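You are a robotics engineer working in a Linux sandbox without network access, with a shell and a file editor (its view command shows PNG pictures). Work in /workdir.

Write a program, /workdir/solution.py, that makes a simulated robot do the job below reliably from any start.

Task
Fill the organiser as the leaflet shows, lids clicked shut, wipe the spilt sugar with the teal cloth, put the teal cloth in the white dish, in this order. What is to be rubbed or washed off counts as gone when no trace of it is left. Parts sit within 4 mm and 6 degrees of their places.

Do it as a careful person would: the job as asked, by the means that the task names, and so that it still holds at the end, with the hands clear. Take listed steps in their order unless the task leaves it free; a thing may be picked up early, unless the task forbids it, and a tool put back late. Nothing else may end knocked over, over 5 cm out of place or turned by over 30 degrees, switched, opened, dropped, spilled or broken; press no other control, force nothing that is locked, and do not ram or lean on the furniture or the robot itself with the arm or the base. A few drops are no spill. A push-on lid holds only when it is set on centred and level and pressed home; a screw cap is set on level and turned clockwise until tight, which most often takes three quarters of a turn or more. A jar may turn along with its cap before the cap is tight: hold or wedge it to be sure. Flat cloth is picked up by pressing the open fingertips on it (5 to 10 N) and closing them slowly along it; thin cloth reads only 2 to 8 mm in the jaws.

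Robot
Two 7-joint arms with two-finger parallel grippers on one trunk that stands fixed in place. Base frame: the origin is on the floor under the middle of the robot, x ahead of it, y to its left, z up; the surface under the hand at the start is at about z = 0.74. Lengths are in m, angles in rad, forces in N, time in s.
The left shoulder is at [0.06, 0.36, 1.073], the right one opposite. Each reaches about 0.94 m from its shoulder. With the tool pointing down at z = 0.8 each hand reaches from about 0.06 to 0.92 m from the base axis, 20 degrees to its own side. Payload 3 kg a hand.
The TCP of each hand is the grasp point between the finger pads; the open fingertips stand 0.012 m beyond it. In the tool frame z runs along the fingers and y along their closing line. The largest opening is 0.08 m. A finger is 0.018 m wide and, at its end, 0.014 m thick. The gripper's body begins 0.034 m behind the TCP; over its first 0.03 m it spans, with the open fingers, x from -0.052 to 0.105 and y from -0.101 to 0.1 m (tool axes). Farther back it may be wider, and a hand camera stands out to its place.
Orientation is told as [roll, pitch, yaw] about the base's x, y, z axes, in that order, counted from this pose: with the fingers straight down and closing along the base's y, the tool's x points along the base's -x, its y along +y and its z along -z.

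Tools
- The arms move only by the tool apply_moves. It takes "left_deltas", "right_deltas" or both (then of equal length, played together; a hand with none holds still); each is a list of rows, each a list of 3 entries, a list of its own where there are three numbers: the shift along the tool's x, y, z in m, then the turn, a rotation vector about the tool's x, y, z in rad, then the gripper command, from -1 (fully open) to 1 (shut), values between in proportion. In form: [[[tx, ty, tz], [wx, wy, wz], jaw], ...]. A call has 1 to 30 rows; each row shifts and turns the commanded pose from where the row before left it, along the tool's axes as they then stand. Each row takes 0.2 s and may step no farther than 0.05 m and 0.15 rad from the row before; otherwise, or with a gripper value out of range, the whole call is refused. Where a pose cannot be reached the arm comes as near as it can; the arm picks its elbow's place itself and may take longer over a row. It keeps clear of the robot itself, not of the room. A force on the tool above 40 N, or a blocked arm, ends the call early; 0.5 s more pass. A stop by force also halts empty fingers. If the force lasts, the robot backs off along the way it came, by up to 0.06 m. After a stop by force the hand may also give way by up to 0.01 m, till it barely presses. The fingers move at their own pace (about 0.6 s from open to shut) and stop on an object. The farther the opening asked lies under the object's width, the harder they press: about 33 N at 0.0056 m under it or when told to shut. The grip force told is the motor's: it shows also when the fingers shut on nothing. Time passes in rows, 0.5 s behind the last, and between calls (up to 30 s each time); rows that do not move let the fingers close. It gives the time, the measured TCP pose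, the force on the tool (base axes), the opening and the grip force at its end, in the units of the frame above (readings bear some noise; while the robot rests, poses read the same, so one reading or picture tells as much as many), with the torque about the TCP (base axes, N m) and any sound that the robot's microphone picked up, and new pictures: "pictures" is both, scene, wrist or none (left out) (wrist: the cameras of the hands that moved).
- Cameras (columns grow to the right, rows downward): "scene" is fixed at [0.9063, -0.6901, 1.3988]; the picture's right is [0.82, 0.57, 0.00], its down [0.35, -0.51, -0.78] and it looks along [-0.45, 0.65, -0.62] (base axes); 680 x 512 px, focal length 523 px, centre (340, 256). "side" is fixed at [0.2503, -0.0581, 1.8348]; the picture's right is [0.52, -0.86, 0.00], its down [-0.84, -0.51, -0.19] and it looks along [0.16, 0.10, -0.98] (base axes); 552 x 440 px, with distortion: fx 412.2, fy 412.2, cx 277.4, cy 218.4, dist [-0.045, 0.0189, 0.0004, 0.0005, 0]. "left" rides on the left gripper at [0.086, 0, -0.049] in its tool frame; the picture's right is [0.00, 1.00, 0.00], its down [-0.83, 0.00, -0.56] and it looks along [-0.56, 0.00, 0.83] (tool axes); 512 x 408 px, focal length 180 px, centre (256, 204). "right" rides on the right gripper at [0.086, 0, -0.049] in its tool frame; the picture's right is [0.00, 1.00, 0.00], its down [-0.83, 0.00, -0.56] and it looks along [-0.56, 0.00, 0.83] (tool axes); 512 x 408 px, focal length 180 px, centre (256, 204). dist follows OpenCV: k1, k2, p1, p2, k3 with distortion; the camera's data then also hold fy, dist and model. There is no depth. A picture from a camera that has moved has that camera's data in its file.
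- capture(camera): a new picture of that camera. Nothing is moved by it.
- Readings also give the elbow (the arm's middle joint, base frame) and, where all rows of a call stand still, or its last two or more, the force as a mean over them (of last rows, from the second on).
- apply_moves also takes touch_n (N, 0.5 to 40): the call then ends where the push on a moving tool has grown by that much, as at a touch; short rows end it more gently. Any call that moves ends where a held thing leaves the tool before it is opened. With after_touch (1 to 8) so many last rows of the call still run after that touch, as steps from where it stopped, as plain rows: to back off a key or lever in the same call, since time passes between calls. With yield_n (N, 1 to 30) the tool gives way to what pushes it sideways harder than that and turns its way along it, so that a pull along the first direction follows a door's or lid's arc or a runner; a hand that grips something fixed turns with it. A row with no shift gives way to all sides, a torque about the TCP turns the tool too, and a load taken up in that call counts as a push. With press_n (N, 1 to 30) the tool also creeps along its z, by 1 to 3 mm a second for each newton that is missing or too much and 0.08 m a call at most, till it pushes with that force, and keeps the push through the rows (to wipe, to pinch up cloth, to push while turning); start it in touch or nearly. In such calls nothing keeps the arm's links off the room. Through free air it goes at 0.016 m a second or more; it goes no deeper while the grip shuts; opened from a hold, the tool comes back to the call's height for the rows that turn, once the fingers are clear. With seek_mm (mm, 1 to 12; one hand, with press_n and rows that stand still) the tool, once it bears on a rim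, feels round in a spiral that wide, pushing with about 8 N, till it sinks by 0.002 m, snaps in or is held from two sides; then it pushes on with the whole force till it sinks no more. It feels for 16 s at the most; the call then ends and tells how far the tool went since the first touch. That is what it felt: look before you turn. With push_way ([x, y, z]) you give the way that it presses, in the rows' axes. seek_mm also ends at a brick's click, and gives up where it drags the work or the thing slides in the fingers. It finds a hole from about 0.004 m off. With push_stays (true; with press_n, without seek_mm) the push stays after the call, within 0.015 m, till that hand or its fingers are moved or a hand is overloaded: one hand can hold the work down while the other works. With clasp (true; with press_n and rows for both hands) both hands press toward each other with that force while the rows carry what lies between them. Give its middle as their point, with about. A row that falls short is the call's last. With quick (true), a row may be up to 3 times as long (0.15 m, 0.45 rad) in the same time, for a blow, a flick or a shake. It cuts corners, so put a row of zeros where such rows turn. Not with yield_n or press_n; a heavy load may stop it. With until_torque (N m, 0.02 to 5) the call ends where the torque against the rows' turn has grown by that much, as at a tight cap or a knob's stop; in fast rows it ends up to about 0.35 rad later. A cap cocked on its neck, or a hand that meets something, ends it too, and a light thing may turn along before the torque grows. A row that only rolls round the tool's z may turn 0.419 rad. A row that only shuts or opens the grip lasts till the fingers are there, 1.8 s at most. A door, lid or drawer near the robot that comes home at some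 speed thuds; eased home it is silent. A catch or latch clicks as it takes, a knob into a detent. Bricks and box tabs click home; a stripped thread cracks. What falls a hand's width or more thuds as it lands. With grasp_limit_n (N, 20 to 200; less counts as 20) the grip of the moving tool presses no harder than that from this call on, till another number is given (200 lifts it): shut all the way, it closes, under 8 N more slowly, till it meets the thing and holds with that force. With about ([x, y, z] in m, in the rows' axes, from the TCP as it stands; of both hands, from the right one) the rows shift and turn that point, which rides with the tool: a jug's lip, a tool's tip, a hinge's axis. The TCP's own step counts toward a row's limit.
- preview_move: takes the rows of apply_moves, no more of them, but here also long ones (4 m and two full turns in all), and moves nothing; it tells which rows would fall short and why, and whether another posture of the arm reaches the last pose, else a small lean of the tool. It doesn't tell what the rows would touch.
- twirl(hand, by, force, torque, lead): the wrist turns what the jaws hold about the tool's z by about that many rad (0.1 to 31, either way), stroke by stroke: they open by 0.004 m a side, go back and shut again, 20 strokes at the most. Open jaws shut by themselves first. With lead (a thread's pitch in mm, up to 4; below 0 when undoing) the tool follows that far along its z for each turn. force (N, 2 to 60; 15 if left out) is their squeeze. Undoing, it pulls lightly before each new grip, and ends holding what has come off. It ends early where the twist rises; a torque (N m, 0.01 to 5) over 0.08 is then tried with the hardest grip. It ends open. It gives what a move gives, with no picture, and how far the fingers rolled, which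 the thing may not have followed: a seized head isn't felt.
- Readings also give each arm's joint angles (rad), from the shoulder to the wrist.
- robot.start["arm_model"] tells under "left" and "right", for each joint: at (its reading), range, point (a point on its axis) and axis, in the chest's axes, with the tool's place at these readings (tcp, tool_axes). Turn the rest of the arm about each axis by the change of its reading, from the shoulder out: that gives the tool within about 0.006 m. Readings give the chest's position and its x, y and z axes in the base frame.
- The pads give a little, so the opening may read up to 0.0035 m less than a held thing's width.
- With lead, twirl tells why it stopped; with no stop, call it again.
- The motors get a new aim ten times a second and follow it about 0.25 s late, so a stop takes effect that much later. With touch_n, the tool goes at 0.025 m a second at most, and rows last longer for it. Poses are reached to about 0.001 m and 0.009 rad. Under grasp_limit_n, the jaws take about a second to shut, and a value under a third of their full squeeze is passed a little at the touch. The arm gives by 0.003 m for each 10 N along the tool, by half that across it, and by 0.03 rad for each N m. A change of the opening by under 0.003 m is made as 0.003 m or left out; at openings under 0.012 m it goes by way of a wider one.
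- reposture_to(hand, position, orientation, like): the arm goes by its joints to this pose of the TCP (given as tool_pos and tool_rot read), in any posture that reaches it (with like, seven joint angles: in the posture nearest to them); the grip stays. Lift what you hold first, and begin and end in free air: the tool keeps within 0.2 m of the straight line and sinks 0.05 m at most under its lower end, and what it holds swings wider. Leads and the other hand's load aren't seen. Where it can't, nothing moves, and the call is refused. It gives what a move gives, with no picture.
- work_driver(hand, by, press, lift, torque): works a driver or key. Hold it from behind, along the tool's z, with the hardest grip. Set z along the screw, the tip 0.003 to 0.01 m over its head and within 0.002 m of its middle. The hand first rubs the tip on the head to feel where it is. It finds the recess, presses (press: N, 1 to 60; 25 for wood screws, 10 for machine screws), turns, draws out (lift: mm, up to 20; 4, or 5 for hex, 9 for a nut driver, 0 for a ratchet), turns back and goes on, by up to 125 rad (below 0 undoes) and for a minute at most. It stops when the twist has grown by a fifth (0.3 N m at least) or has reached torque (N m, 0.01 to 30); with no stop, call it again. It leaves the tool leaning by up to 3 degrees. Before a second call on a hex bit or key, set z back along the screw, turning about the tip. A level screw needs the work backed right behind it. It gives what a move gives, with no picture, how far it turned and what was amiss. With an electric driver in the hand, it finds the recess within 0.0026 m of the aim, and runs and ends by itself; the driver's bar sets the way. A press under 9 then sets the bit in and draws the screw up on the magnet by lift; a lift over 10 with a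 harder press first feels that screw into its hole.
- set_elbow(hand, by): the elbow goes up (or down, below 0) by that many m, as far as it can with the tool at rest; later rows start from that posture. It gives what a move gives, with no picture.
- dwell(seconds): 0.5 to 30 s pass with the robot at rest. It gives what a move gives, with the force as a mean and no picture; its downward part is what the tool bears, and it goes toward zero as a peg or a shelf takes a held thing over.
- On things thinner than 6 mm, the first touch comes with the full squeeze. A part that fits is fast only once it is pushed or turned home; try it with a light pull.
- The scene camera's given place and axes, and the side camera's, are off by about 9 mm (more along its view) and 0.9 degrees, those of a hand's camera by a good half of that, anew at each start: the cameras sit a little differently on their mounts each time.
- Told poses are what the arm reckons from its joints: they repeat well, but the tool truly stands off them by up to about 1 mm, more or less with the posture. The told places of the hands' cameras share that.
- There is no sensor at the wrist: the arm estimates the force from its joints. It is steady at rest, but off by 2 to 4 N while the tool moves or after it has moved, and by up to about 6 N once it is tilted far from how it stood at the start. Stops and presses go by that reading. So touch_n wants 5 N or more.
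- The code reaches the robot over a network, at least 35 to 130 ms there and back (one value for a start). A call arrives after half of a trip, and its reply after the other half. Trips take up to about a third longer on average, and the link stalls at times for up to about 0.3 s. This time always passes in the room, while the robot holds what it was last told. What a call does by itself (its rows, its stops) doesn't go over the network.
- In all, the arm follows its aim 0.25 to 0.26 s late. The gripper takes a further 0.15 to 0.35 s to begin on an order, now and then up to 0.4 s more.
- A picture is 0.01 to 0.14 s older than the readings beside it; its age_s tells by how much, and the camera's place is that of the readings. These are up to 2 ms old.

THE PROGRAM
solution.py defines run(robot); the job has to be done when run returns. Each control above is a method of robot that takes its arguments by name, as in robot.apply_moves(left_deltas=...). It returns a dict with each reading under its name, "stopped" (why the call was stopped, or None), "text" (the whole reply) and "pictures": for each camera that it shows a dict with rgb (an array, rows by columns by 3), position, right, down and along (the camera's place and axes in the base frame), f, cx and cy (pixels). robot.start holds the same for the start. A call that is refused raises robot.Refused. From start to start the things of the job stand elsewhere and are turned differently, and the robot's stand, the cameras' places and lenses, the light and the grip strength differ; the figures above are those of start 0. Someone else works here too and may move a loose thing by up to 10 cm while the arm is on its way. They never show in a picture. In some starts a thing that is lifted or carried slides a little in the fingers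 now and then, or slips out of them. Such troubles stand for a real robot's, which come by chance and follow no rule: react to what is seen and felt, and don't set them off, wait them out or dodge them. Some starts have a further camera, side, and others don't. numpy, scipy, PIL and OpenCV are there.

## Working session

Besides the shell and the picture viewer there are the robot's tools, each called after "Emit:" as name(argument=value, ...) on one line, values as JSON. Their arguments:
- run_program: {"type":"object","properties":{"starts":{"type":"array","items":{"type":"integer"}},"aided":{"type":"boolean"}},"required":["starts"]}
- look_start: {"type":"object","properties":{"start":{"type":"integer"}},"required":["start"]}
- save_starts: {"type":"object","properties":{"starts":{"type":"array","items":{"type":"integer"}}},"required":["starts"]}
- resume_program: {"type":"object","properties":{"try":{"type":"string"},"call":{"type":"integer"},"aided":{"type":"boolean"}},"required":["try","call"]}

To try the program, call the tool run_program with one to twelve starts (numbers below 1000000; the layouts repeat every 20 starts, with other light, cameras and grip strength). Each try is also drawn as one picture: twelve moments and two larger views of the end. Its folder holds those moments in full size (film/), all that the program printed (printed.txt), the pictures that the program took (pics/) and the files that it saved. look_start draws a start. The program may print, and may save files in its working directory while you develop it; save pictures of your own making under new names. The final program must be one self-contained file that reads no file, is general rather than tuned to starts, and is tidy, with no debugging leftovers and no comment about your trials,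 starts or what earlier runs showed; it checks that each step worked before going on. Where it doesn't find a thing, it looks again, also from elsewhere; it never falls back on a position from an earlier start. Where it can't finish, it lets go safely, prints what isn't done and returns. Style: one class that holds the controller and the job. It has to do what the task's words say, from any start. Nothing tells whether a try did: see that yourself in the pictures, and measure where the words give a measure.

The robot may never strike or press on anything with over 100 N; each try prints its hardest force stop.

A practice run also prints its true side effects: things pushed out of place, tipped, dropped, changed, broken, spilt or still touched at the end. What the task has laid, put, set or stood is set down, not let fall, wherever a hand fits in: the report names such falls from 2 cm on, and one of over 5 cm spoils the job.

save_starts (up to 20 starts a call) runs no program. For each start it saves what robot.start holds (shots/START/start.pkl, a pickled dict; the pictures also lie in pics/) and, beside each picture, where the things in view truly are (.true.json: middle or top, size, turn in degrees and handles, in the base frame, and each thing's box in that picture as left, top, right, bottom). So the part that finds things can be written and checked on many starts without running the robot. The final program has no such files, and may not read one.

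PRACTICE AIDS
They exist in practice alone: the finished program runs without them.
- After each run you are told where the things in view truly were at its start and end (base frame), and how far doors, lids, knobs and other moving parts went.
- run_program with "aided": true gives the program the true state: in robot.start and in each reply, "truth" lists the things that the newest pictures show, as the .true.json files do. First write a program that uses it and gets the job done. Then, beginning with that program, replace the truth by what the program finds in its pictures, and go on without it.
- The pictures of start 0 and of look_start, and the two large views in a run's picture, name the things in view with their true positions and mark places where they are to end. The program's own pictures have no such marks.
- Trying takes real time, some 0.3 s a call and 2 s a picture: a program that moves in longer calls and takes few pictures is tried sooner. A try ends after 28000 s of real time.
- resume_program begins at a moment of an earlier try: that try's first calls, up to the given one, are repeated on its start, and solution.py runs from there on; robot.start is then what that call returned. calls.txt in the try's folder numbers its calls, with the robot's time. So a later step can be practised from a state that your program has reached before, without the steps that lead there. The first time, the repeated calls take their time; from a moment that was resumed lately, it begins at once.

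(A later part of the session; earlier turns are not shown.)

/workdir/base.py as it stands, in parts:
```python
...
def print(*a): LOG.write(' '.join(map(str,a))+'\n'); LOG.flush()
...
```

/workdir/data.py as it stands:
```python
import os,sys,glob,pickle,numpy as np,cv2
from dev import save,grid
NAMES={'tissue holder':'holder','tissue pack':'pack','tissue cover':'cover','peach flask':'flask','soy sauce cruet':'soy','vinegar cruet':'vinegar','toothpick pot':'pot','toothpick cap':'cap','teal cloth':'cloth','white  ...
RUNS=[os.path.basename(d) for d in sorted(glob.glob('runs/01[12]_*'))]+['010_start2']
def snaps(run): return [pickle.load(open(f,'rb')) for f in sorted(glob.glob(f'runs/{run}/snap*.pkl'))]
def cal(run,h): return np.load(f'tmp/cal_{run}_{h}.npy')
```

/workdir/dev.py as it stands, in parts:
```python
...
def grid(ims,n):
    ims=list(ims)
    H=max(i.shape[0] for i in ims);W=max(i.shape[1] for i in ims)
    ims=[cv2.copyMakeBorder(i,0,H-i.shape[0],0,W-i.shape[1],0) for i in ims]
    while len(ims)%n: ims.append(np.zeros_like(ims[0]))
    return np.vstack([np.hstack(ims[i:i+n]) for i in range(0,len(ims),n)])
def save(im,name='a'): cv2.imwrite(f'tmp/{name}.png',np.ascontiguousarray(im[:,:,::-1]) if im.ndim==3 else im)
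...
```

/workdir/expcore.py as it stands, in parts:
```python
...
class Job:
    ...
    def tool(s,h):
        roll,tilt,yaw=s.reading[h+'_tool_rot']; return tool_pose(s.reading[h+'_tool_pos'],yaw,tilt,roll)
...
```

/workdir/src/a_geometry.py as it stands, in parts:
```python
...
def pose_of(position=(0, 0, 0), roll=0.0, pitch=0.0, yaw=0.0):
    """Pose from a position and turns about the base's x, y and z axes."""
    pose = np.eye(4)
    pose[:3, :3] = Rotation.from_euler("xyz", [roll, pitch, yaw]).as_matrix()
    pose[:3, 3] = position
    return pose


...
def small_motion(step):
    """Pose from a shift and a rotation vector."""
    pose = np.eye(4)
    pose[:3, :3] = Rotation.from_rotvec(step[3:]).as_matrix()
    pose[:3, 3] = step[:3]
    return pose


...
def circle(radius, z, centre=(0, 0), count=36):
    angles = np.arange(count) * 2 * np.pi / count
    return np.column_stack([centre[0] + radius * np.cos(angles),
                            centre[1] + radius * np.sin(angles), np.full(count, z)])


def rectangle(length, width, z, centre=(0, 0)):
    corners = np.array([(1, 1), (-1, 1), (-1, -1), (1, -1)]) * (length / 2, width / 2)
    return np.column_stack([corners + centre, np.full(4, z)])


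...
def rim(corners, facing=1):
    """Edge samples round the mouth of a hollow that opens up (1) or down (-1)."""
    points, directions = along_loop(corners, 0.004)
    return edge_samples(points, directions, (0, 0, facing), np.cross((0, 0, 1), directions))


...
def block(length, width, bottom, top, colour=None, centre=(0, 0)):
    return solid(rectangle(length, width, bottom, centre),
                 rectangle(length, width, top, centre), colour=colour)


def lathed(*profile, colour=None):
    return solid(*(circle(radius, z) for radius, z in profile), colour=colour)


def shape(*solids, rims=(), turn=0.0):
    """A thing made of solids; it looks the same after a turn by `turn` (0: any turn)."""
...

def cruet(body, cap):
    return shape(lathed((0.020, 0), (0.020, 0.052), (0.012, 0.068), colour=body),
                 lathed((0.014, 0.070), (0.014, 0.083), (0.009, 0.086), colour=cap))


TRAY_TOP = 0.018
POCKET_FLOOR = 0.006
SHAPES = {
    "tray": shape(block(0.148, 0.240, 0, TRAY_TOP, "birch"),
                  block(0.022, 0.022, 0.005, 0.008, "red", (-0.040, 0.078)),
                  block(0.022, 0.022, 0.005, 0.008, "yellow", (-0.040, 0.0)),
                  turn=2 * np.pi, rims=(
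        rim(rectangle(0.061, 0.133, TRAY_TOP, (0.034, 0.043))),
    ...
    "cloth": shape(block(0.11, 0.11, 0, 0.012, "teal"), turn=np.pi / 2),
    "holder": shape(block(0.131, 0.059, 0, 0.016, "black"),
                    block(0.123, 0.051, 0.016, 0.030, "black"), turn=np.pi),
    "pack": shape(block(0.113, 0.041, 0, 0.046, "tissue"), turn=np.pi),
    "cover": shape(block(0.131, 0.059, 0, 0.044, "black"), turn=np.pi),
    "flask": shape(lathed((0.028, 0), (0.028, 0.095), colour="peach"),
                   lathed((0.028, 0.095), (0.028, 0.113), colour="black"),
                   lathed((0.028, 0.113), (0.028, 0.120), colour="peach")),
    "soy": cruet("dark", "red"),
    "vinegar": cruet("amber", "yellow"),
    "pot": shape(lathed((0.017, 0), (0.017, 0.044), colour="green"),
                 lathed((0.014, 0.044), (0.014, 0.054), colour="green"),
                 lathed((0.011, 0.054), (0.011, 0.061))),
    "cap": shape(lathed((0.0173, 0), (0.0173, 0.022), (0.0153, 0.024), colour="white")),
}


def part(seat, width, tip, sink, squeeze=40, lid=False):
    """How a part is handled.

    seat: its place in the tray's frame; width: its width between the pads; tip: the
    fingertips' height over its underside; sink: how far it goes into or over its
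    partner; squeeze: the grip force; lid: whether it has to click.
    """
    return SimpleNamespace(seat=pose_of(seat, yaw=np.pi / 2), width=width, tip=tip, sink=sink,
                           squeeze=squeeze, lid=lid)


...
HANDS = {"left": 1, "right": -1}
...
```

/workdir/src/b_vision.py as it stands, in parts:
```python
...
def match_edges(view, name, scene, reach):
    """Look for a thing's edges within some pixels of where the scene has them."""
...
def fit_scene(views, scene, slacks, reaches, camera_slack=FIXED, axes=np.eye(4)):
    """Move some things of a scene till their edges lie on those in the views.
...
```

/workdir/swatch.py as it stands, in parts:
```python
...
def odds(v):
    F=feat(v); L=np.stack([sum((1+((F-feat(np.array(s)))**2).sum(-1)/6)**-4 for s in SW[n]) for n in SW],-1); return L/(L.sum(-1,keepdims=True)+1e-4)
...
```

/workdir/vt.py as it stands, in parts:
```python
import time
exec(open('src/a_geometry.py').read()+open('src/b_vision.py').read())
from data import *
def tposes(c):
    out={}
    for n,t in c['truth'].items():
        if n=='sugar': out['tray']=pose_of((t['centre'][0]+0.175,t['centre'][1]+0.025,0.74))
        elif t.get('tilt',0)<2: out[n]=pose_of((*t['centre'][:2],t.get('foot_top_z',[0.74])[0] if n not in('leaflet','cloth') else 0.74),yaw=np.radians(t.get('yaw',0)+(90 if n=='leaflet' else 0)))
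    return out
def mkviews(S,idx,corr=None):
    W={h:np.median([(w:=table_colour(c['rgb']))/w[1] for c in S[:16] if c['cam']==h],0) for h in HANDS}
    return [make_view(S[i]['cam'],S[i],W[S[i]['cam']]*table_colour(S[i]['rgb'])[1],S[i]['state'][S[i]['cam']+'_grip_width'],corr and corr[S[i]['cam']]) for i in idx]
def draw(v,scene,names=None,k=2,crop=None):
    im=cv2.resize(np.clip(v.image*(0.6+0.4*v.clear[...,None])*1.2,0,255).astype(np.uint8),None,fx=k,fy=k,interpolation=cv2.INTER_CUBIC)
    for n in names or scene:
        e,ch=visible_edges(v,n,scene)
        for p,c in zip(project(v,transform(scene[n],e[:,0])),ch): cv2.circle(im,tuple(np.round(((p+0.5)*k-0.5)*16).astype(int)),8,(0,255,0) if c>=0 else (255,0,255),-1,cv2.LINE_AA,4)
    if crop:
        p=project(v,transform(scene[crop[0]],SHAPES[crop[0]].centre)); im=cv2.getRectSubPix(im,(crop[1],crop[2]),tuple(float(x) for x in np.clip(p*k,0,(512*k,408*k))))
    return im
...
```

View /workdir/tmp/a.png

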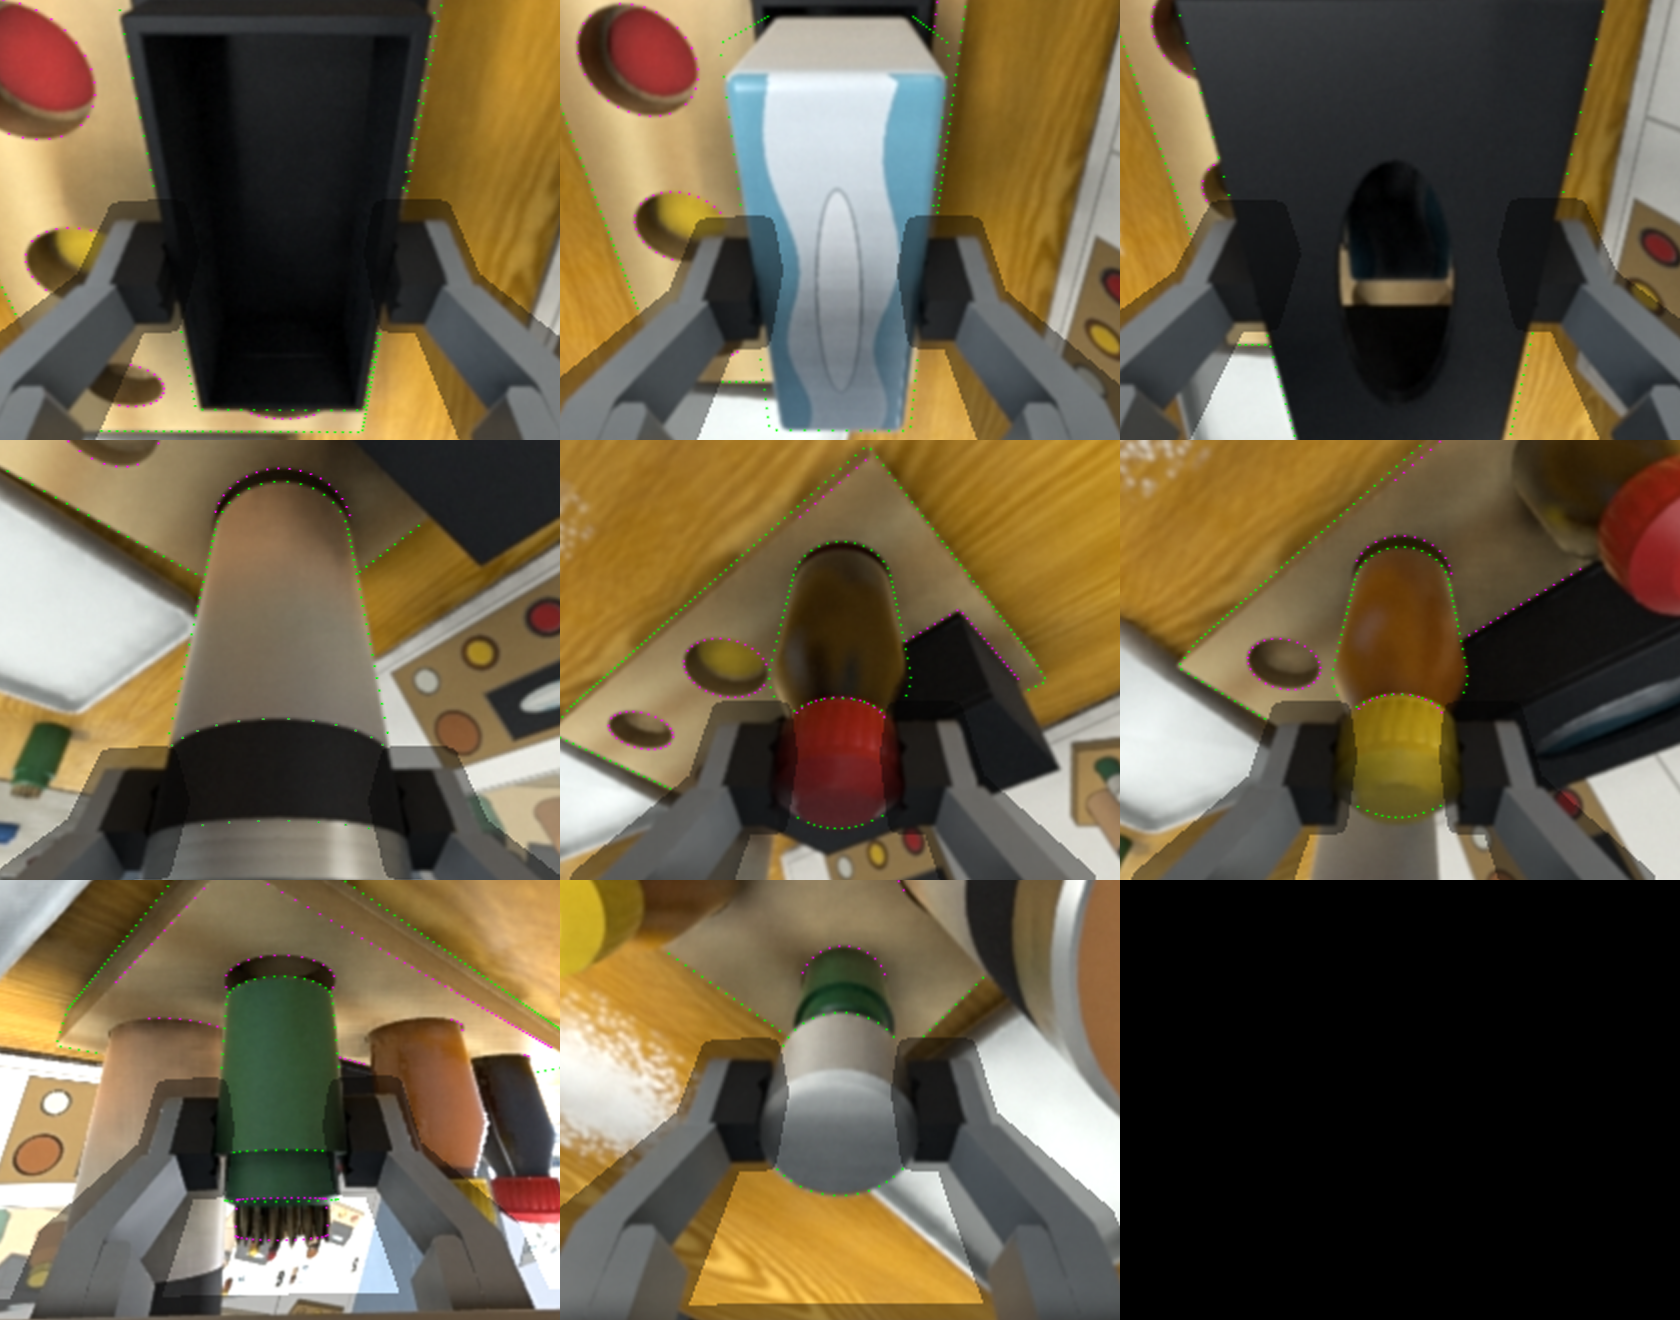

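```bash
cd /workdir && for r in 010_start1 010_start10 011_start1 011_start10 012_start23; do echo == $r; grep -E "array|LOST|SLID|MOVED" runs/$r/log.txt | grep -v cloth | sed -E 's/F \[[^]]*\]//; s/array//; s/ +/ /g' | awk '{print}' | python -c "
import sys,re
last=None
for l in sys.stdin:
    m=re.search(r\"\('(\w+)', \(\[(.*?)\]\), (\S+)\)\",l)
    if not m: print(l[:200].rstrip()); continue
    t=l.split()[1]; v=[float(x) for x in m.group(2).split(',')]
    w=re.search(r' w (\S+) (\S+)',l)
    if m.group(1)!=last: print(); print(m.group(1),end=': '); last=m.group(1)
    if float(w.group(2))>5: print('t%s(%.0f,%.0f,%.1f|%s)'%(t,v[0]*1e3,v[1]*1e3,v[2]*1e3,m.group(3)),end=' ')
print()
"; done 2>&1 | cut -c1-330
```

```text
== 010_start1

holder: t72.5(-0,0,-14.1|0) LOST holder {'name': 'tissue holder', 'centre': [0.734, 0.224, 0.755], 'size': [0.131, 0.059, 0.03], 'yaw': -41.0, 'tilt': 0, 'foot_top_z': [0.74, 0.77]}

== 010_start10

== 011_start1

holder: t73.6(1,-1,-15.0|0) t77.0(-0,-1,-15.0|0) t78.5(0,-1,-14.3|0) t81.5(-0,-1,-14.8|0) 
pack: t93.3(0,-0,-20.3|1) t96.3(0,0,-21.2|0) t97.5(0,1,-21.0|0) t102.0(0,-0,-20.9|0) 
cover: t114.2(0,0,-13.5|0) t116.8(0,1,-14.4|0) t118.2(0,0,-13.5|0) t123.3(0,-0,-14.2|0) t124.6(-0,-0,-14.0|0) t125.8(0,-0,-13.9|0) 
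flask: t146.8(0,-0,-45.4|0) t150.7(-72,57,-88.3|0) LOST flask {'name': 'peach flask', 'centre': [0.549, -0.092, 0.8], 'size': [0.056, 0.056, 0.12], 'yaw': 102.0, 'tilt': 0, 'foot_top_z': [0.74, 0.86]}
t165.5(0,-0,-45.8|1) t169.2(1,0,-46.2|1) t170.6(0,0,-46.0|1) t173.8(0,-0,-45.8|1) 
soy: t188.1(-1,-0,-36.9|0) t194.3(-1,0,-35.9|0) t195.8(-1,-0,-36.7|1) t198.8(-1,1,-36.4|0) 
vinegar: t212.7(-0,1,-36.5|0) t215.3(-0,1,-35.9|0) t216.5(-1,1,-36.0|0) t219.8(0,0,-36.0|0) 
pot: t233.8(0,0,-12.7|0) t236.8(-1,1,-13.1|0) t238.2(-1,-0,-13.2|0) t241.4(-1,1,-12.6|0) 
cap: t254.2(0,1,-7.0|0) t257.2(-1,0,-7.0|0) t258.4(-0,0,-6.6|0) t262.1(-0,1,-7.5|0) t263.4(-0,1,-7.4|0) t264.6(-0,1,-7.3|0) t265.9(-0,1,-7.2|0) t267.1(0,1,-6.9|0) 
== 011_start10

pack: t71.0(-1,-0,-21.8|0) t75.3(1,-2,-22.3|0) t76.7(0,-1,-22.4|0) t81.0(0,-1,-22.0|0) 
cover: t92.6(0,-0,-44.3|0) LOST cover {'name': 'tissue cover', 'centre': [0.396, 0.184, 0.762], 'size': [0.131, 0.059, 0.044], 'yaw': -76.0, 'tilt': 0, 'foot_top_z': [0.74, 0.784]}
t104.9(0,-1,-14.6|1) t107.6(-0,-1,-15.1|0) t108.8(0,-1,-14.9|0) t113.9(0,-1,-14.3|0) t115.0(-0,-1,-13.1|0) t116.2(0,-1,-11.5|0) t117.4(-0,-1,-8.6|0) t118.6(-0,-1,-4.4|0) t119.8(0,-2,0.6|0) 
flask: t134.4(0,1,-44.2|1) t138.5(0,1,-44.1|0) t139.9(0,0,-43.4|0) t143.0(-0,0,-44.0|1) 
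soy: t164.2(-1,-1,-36.1|1) LOST soy {'name': 'soy sauce cruet', 'centre': [0.356, -0.114, 0.76], 'size': [0.04, 0.04, 0.086], 'yaw': 84.0, 'tilt': 90, 'foot_top_z': [0.734, 0.786]}

== 012_start23

holder: t74.9(-0,-0,-15.8|0) t77.7(-1,37,-40.6|0) LOST holder {'name': 'tissue holder', 'centre': [0.56, 0.041, 0.773], 'size': [0.131, 0.059, 0.03], 'yaw': 52.0, 'tilt': 0, 'foot_top_z': [0.758, 0.788]}
t91.5(-0,-1,-13.7|0) t93.8(-0,0,-14.4|0) t95.1(0,-0,-14.6|0) t98.3(-0,-1,-14.3|0) 
pack: t116.9(-1,0,-19.5|0) t119.6(0,-1,-20.0|0) t121.1(-0,0,-20.4|0) t126.0(0,-0,-20.1|0) 
cover: t139.2(0,0,-12.9|0) t142.7(0,1,-12.4|0) t143.9(0,1,-12.9|0) t149.6(-1,1,-12.9|0) t150.8(-1,-0,-12.7|0) t152.1(0,0,-12.5|0) t153.3(-1,0,-12.6|0)  MOVED pack [0.554, -0.032, 0.773] [0.551, -0.032, 0.776] 6 t 155.4
 MOVED holder [0.553, -0.032, 0.764] [0.547, -0.031, 0.87] 0 t 156.6
 MOVED pack [0.551, -0.032, 0.776] [0.549, -0.031, 0.882] 0 t 156.6
 MOVED holder [0.548, -0.032, 0.871] [0.358, 0.514, 1.044] 0 t 163.8
 MOVED pack [0.549, -0.031, 0.883] [0.358, 0.515, 1.056] 0 t 163.8
 MOVED cover [0.548, -0.032, 0.894] [0.358, 0.514, 1.067] 0 t 163.8
 MOVED holder [0.358, 0.514, 1.044] [0.359, 0.495, 0.755] 0 t 168.1
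 MOVED pack [0.358, 0.515, 1.056] [0.359, 0.496, 0.767] 0 t 168.1
 MOVED cover [0.358, 0.514, 1.067] [0.359, 0.495, 0.778] 0 t 168.1

flask: t174.3(-0,0,-46.9|1) t176.6(0,0,-47.4|1) t177.9(-1,1,-47.8|1) t181.1(-0,1,-47.3|0) 
soy: t194.5(-1,0,-36.8|0) t200.1(-0,0,-38.0|0) t201.6(0,0,-38.1|0) t204.5(-0,0,-37.7|0) 
vinegar: t226.5(-0,-1,-35.9|0) t229.2(-0,-0,-36.0|1) t230.6(-0,-1,-35.4|0) t234.0(-0,-0,-35.9|0) 
pot: t249.2(0,-0,-11.6|0) t253.0(1,0,-11.6|0) t254.5(1,0,-11.7|0) t257.7(0,1,-11.3|0) 
cap: t272.8(-0,-0,-5.1|0) t275.9(-1,-0,-6.1|0) t277.4(-1,-0,-5.0|0) t280.8(-0,0,-5.6|1) t282.0(-0,0,-5.4|1) t283.4(-0,0,-5.5|0) 
```

```bash
cd /workdir && cat >> vt.py <<'E'
def tpose(t,n): return pose_of((*t['centre'][:2],t['centre'][2]-t['size'][2]/2),yaw=np.radians(t['yaw']))
def tex(run): return {h:small_motion(cal(run,h)[:6]) for h in HANDS}
E
cat > tv5.py <<'E'
from vt import *
run=sys.argv[1]; S=snaps(run); ims=[]
for n in sys.argv[3:]:
  for tag in sys.argv[2].split(','):
    for i,c in enumerate(S):
        if c['tag']==n+' '+tag:
            T=tposes(c); T[n]=tpose(c['truth'][n],n); v=mkviews(S,[i],tex(run))[0]; v.clear[:]=1
            v.image=255*(v.image/255)**0.7
            ims.append(draw(v,T,[n],k=3,crop=(n,520,640))); print(n,c['truth'][n]['size']); break
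save(grid(ims,3))
E
python tv5.py 012_start28 lifted,low,high soy pot
```

```text
soy [0.04, 0.04, 0.086]
soy [0.04, 0.04, 0.086]
soy [0.04, 0.04, 0.086]
pot [0.034, 0.034, 0.061]
pot [0.034, 0.034, 0.061]
pot [0.034, 0.034, 0.061]
```

View /workdir/tmp/a.png

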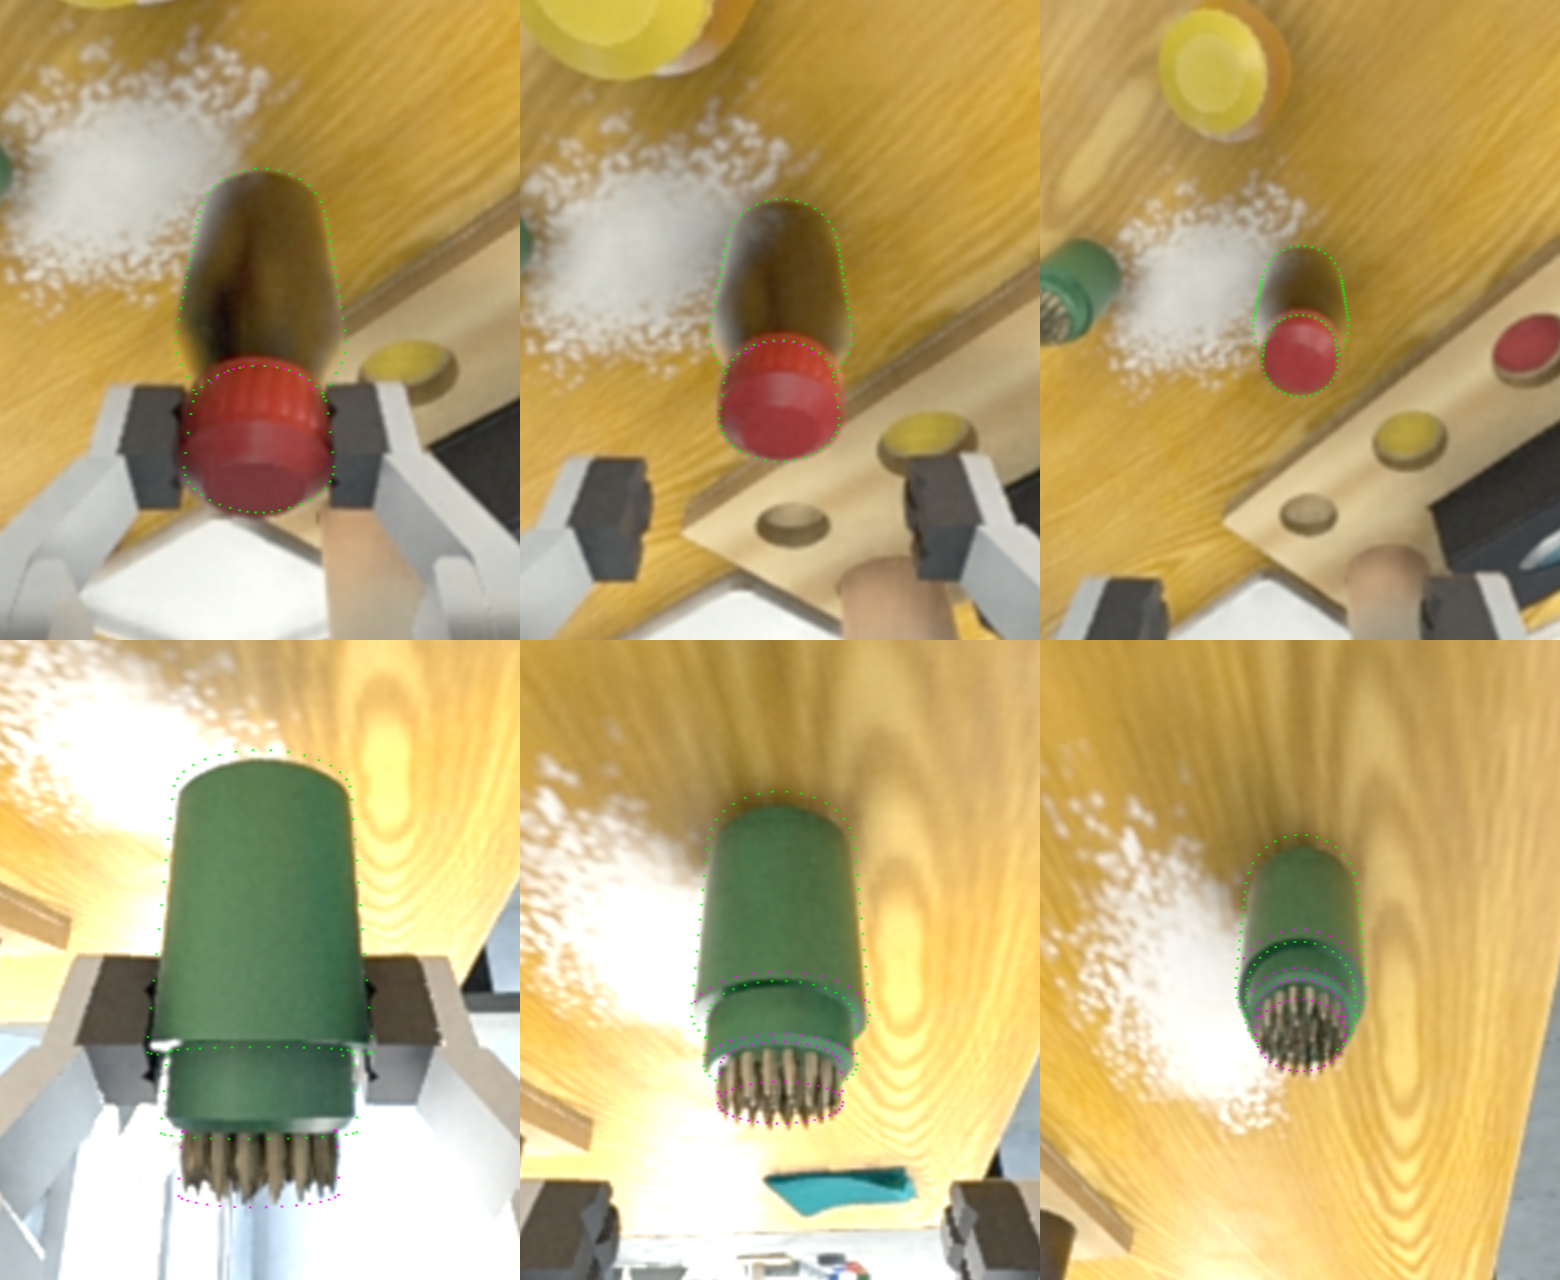

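```bash
cd /workdir && sed -i 's/k=3,crop=(n,520,640)/k=2,crop=(n,440,540)/; s/grid(ims,3)/grid(ims,4)/' tv5.py && python tv5.py 012_start28 lifted,low pack holder cover flask cap vinegar
```

```text
pack [0.113, 0.041, 0.046]
pack [0.113, 0.041, 0.046]
holder [0.131, 0.059, 0.03]
holder [0.131, 0.059, 0.03]
cover [0.131, 0.059, 0.044]
cover [0.131, 0.059, 0.044]
flask [0.056, 0.056, 0.12]
flask [0.056, 0.056, 0.12]
cap [0.035, 0.035, 0.024]
cap [0.035, 0.035, 0.024]
vinegar [0.04, 0.04, 0.086]
vinegar [0.04, 0.04, 0.086]
```

View /workdir/tmp/a.png

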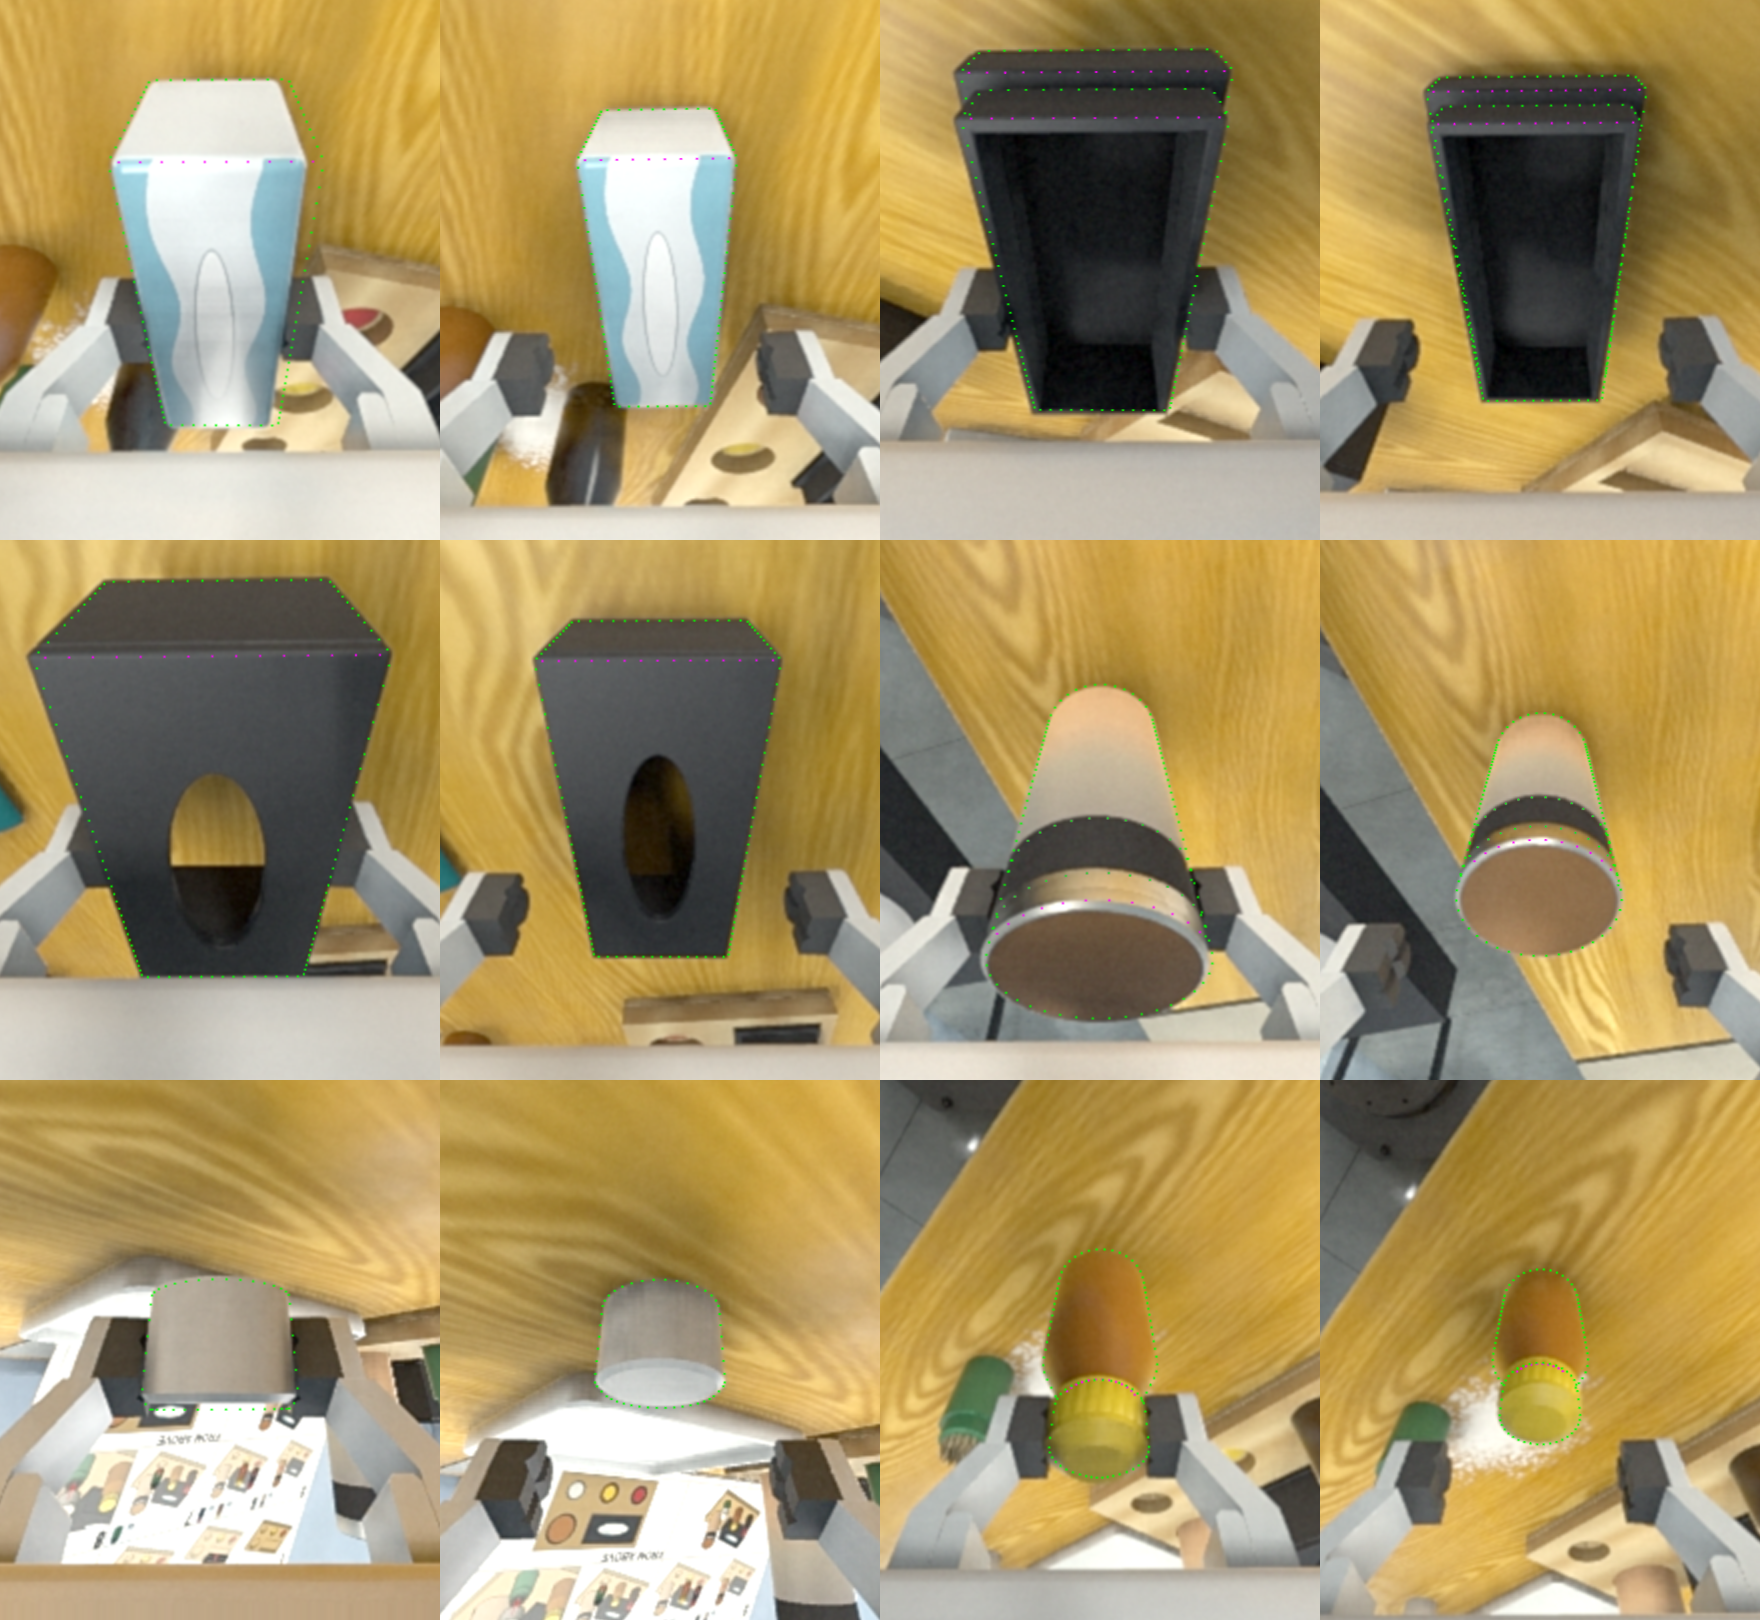

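```bash
cd /workdir && cat > fitshape.py <<'E'
from vt import *
def oval(a,b,z): return circle(1,z)*(a,b,1)
M={
'soy':(lambda p:shape(lathed((p[0],0),(0.020,p[1]),(0.020,p[2]),(p[3],p[4]),colour='dark'),lathed((p[5],p[4]),(p[5],p[6]),(p[7],0.086),colour='red')),[0.0185,0.002,0.049,0.012,0.069,0.0147,0.083,0.010]),
'vinegar':(lambda p:shape(lathed((p[0],0),(0.020,p[1]),(0.020,p[2]),(p[3],p[4]),colour='amber'),lathed((p[5],p[4]),(p[5],p[6]),(p[7],0.086),colour='yellow')),[0.0185,0.002,0.049,0.012,0.069,0.0147,0.083,0.010]),
'pot':(lambda p:shape(lathed((p[0],0),(p[1],p[2]),(p[1],p[3]),colour='green'),lathed((p[4],p[3]),(p[4],p[5]),colour='green')),[0.015,0.017,0.002,0.044,0.014,0.054]),
'cap':(lambda p:shape(lathed((p[0],0),(p[0],p[1]),(p[2],p[3]),colour='white')),[0.0173,0.022,0.0153,0.024]),
'flask':(lambda p:shape(lathed((p[0],0),(p[1],p[2]),(p[1],p[3]),colour='peach'),lathed((p[4],p[3]),(p[4],p[5]),colour='black'),lathed((p[6],p[5]),(p[6],p[7]),colour='peach')),[0.027,0.028,0.002,0.095,0.028,0.113,0.0275,0.120]),
'holder':(lambda p:shape(block(p[0],p[1],0,p[2],'black'),block(p[3],p[4],p[2],p[5],'black'),turn=np.pi),[0.131,0.059,0.016,0.123,0.051,0.030]),
'cover':(lambda p:shape(block(p[0],p[1],0,p[2],'black'),rims=(rim(oval(p[3],p[4],p[2])),),turn=np.pi),[0.131,0.059,0.044,0.035,0.011]),
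'pack':(lambda p:shape(block(p[0],p[1],0,p[2],'tissue'),turn=np.pi),[0.113,0.041,0.046]),
}
for n in sys.argv[1:]:
    f,p=M[n]; p=np.array(p); D=[]
    for run in RUNS:
        S=snaps(run); idx=[i for i,c in enumerate(S) if c['tag'] in ((n+' low',n+' lifted',n+' high') if n!='pack' else (n+' low',n+' high')) and c['truth'][n]['tilt']<2]
        for i,v in zip(idx,mkviews(S,idx,tex(run))):
            T=tposes(S[i]); T[n]=tpose(S[i]['truth'][n],n); v.odds=v.odds.astype(np.float32)
            D.append((v,{n:T[n]}))
    def score(p):
        SHAPES[n]=f(p); tot=0
        for (v,T),F in zip(D,fits):
            m=match_edges(v,n,F,3)
            if m: tot+=np.mean(m.strength*np.exp(-m.shift**2/2/1.2**2))
        return tot/len(D)
    for it,st in enumerate((0.001,0.0005,0.0005,0.00025)):
        SHAPES[n]=f(p); fits=[fit_scene([v],T,{n:(0.0005,0.0005,0.0002,0,0,0.005*(SHAPES[n].turn>0))},(4,3,2))[0] for v,T in D]; b=score(p)
        for k in range(len(p)):
            for sg in (1,-1):
                for rep in range(3):
                    q=p.copy(); q[k]+=sg*st
                    try: s=score(q)
                    except Exception: break
                    if s>b: b,p=s,q
                    else: break
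        print(n,len(D),'%.3f'%b,p*1000,flush=True)
    print('   offs',np.mean([(F[n]-T[n])[:3,3]@v.tool[:3,:3] for (v,T),F in zip(D,fits)],0)*1000)
E
export OMP_NUM_THREADS=1 OPENBLAS_NUM_THREADS=1; (python fitshape.py soy pot cap holder > tmp/f1.txt 2>&1 &  python fitshape.py vinegar flask cover pack > tmp/f2.txt 2>&1; wait); cat tmp/f1.txt tmp/f2.txt
```

```text
soy 36 0.538 [18.5  3.  46.  10.  69.  14.7 82.  11. ]
soy 36 0.546 [19.   3.  46.  10.  69.  14.7 82.  10.5]
soy 36 0.551 [19.   3.  45.  11.  69.  14.7 82.  10.5]
soy 36 0.551 [19.    3.   45.   10.75 68.75 14.7  82.   10.5 ]
   offs [ 0.12 -0.2   0.02]
pot 33 0.545 [15. 17.  2. 44. 14. 54.]
pot 33 0.555 [15.  17.   2.  44.5 14.5 53.5]
pot 33 0.562 [15.  17.   2.  44.5 14.5 53.5]
pot 33 0.567 [14.75 16.75  1.5  44.5  14.25 53.5 ]
   offs [-0.1  -0.17  0.07]
cap 33 0.577 [17.3 22.  15.3 24. ]
cap 33 0.578 [17.3 22.5 15.3 24. ]
cap 33 0.586 [17.3 22.5 15.3 24. ]
cap 33 0.596 [17.55 22.   14.8  24.  ]
   offs [ 0.11 -0.08  0.05]
holder 29 0.559 [131.  59.  16. 123.  51.  30.]
holder 29 0.564 [131.   59.   16.  123.   51.   29.5]
holder 29 0.576 [131.   59.   16.  123.   51.   29.5]
holder 29 0.578 [131.    59.    16.   123.    51.    29.25]
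   offs [-0.01 -0.08  0.03]
vinegar 33 0.491 [18.5  2.  49.  11.  68.  14.7 82.   9. ]
vinegar 33 0.506 [19.   2.  48.5 11.  68.  14.7 81.5  9. ]
vinegar 33 0.507 [19.   2.  48.5 10.5 68.  14.7 81.5  9. ]
vinegar 33 0.508 [19.    2.25 48.25 10.75 68.   14.7  81.25  8.75]
   offs [0.06 0.04 0.01]
flask 36 0.577 [ 27.   28.    5.   95.   28.  112.   27.5 120. ]
flask 36 0.588 [ 26.5  28.    5.   94.5  28.  112.   28.  120. ]
flask 36 0.597 [ 26.5  28.    4.   94.5  28.  112.   28.  120. ]
flask 36 0.597 [ 26.5  28.    4.   94.5  28.  112.   28.  120. ]
   offs [ 0.25 -0.32  0.01]
cover 36 0.588 [131.  58.  44.  38.  12.]
cover 36 0.654 [131.   58.   43.5  38.5  12. ]
cover 36 0.669 [131.   58.   43.5  39.   12. ]
cover 36 0.669 [131.    58.    43.5   38.75  12.  ]
   offs [-0.02 -0.04  0.01]
pack 24 0.632 [111.  41.  45.]
pack 24 0.674 [111.   40.5  45. ]
pack 24 0.689 [111.5  40.5  45. ]
pack 24 0.689 [111.5   40.5   44.75]
   offs [-0.02  0.22 -0.  ]
```

```bash
cd /workdir && python - <<'E'
s=open('src/a_geometry.py').read()
a=s.index('def cruet('); b=s.index('TRAY_TOP = ')
s=s[:a]+'''def cruet(body, cap):
    return shape(lathed((0.019, 0), (0.020, 0.003), (0.020, 0.0465), (0.0108, 0.0685), colour=body),
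                 lathed((0.0147, 0.0685), (0.0147, 0.082), (0.010, 0.086), colour=cap))


'''+s[b:]
a=s.index('    "holder": shape('); b=s.index('def part(')
s=s[:a]+'''    "holder": shape(block(0.131, 0.059, 0, 0.016, "black"),
                    block(0.123, 0.051, 0.016, 0.0295, "black"), turn=np.pi),
    "pack": shape(block(0.1115, 0.0395, 0, 0.045, "tissue"), turn=np.pi),
    "cover": shape(block(0.131, 0.0584, 0, 0.0436, "black"), turn=np.pi,
                   rims=(rim(circle(0.012, 0.0436) * (3.23, 1, 1)),)),
    "flask": shape(lathed((0.0265, 0), (0.028, 0.004), (0.028, 0.0945), colour="peach"),
                   lathed((0.028, 0.0945), (0.028, 0.112), colour="black"),
                   lathed((0.028, 0.112), (0.028, 0.120), colour="peach")),
    "soy": cruet("dark", "red"),
    "vinegar": cruet("amber", "yellow"),
    "pot": shape(lathed((0.0148, 0), (0.0168, 0.0015), (0.0168, 0.0445), colour="green"),
                 lathed((0.0143, 0.0445), (0.0143, 0.0535), colour="green"),
                 lathed((0.011, 0.0535), (0.011, 0.061))),
    "cap": shape(lathed((0.0175, 0), (0.0175, 0.022), (0.015, 0.024), colour="white")),
}


'''+s[b:]
open('src/a_geometry.py','w').write(s)
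E
cat > fittray.py <<'E'
from vt import *
def f(p):
    return shape(block(p[0],p[1],0,p[2],"birch"),block(0.022,0.022,0.005,0.008,"red",(-0.040,0.078)),block(0.022,0.022,0.005,0.008,"yellow",(-0.040,0.0)),turn=2*np.pi,rims=(
        rim(rectangle(p[3],p[4],p[2],(p[5],p[6]))),rim(circle(p[7],p[2],(p[8],p[9]))),rim(circle(p[10],p[2],(p[11],p[12]))),rim(circle(p[10],p[2],(p[11],p[13]))),rim(circle(p[14],p[2],(p[11],p[15])))))
p=np.array([0.148,0.240,0.018,0.061,0.133,0.034,0.043,0.029,0.034,-0.078,0.021,-0.040,0.078,0,0.018,-0.078]); D=[]; n='tray'
for run in RUNS:
    S=snaps(run); idx=[i for i,c in enumerate(S) if c['tag']=='calib'][int(sys.argv[1])::3]
    for i,v in zip(idx,mkviews(S,idx,tex(run))): D.append((v,tposes(S[i])))
def score(p):
    SHAPES[n]=f(p); tot=0
    for (v,T),F in zip(D,fits):
        m=match_edges(v,n,F,2)
        if m: tot+=np.mean(m.strength*np.exp(-m.shift**2/2/0.8**2))
    return tot/len(D)
for it,st in enumerate((0.0005,0.0005,0.00025)):
    SHAPES[n]=f(p); fits=[fit_scene([v],T,{n:(0.0005,0.0005,0,0,0,0.002)},(3,2))[0] for v,T in D]; b=score(p)
    for k in range(len(p)):
        for sg in (1,-1):
            q=p.copy(); q[k]+=sg*st; s=score(q)
            if s>b: b,p=s,q; break
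    print(n,len(D),'%.3f'%b,p*1000,flush=True)
print('   offs',np.mean([(F[n]-T[n])[:3,3] for (v,T),F in zip(D,fits)],0)*1000)
E
export OMP_NUM_THREADS=1 OPENBLAS_NUM_THREADS=1; (python fittray.py 0 > tmp/f1.txt 2>&1 &  python fittray.py 1 > tmp/f2.txt 2>&1; wait); cat tmp/f1.txt tmp/f2.txt
```

```text
tray 48 0.655 [148.5 240.5  18.   61.  133.   34.   43.   29.   34.  -78.   20.5 -40.   78.5   0.   18.  -78. ]
tray 48 0.655 [148.5 240.5  18.   61.  133.   34.   43.   29.   34.  -78.   20.5 -40.   78.5   0.   18.  -78. ]
tray 48 0.656 [148.5  240.5   18.    60.75 133.    34.    43.    29.    34.   -78.    20.5  -40.    78.5    0.25  17.75 -78.  ]
   offs [0.1  0.21 0.  ]
tray 36 0.614 [148.  240.   18.   61.  132.5  34.   43.   29.   34.  -78.   20.5 -40.   78.    0.   18.  -78. ]
tray 36 0.615 [148.  240.   18.   60.5 132.5  34.   43.   29.   34.  -78.   20.5 -40.   78.    0.   18.  -78. ]
tray 36 0.618 [148.   240.25  18.    60.75 132.75  34.    43.    28.75  33.75 -77.75  20.75 -40.    78.25   0.    17.75 -77.75]
   offs [0.03 0.24 0.  ]
```

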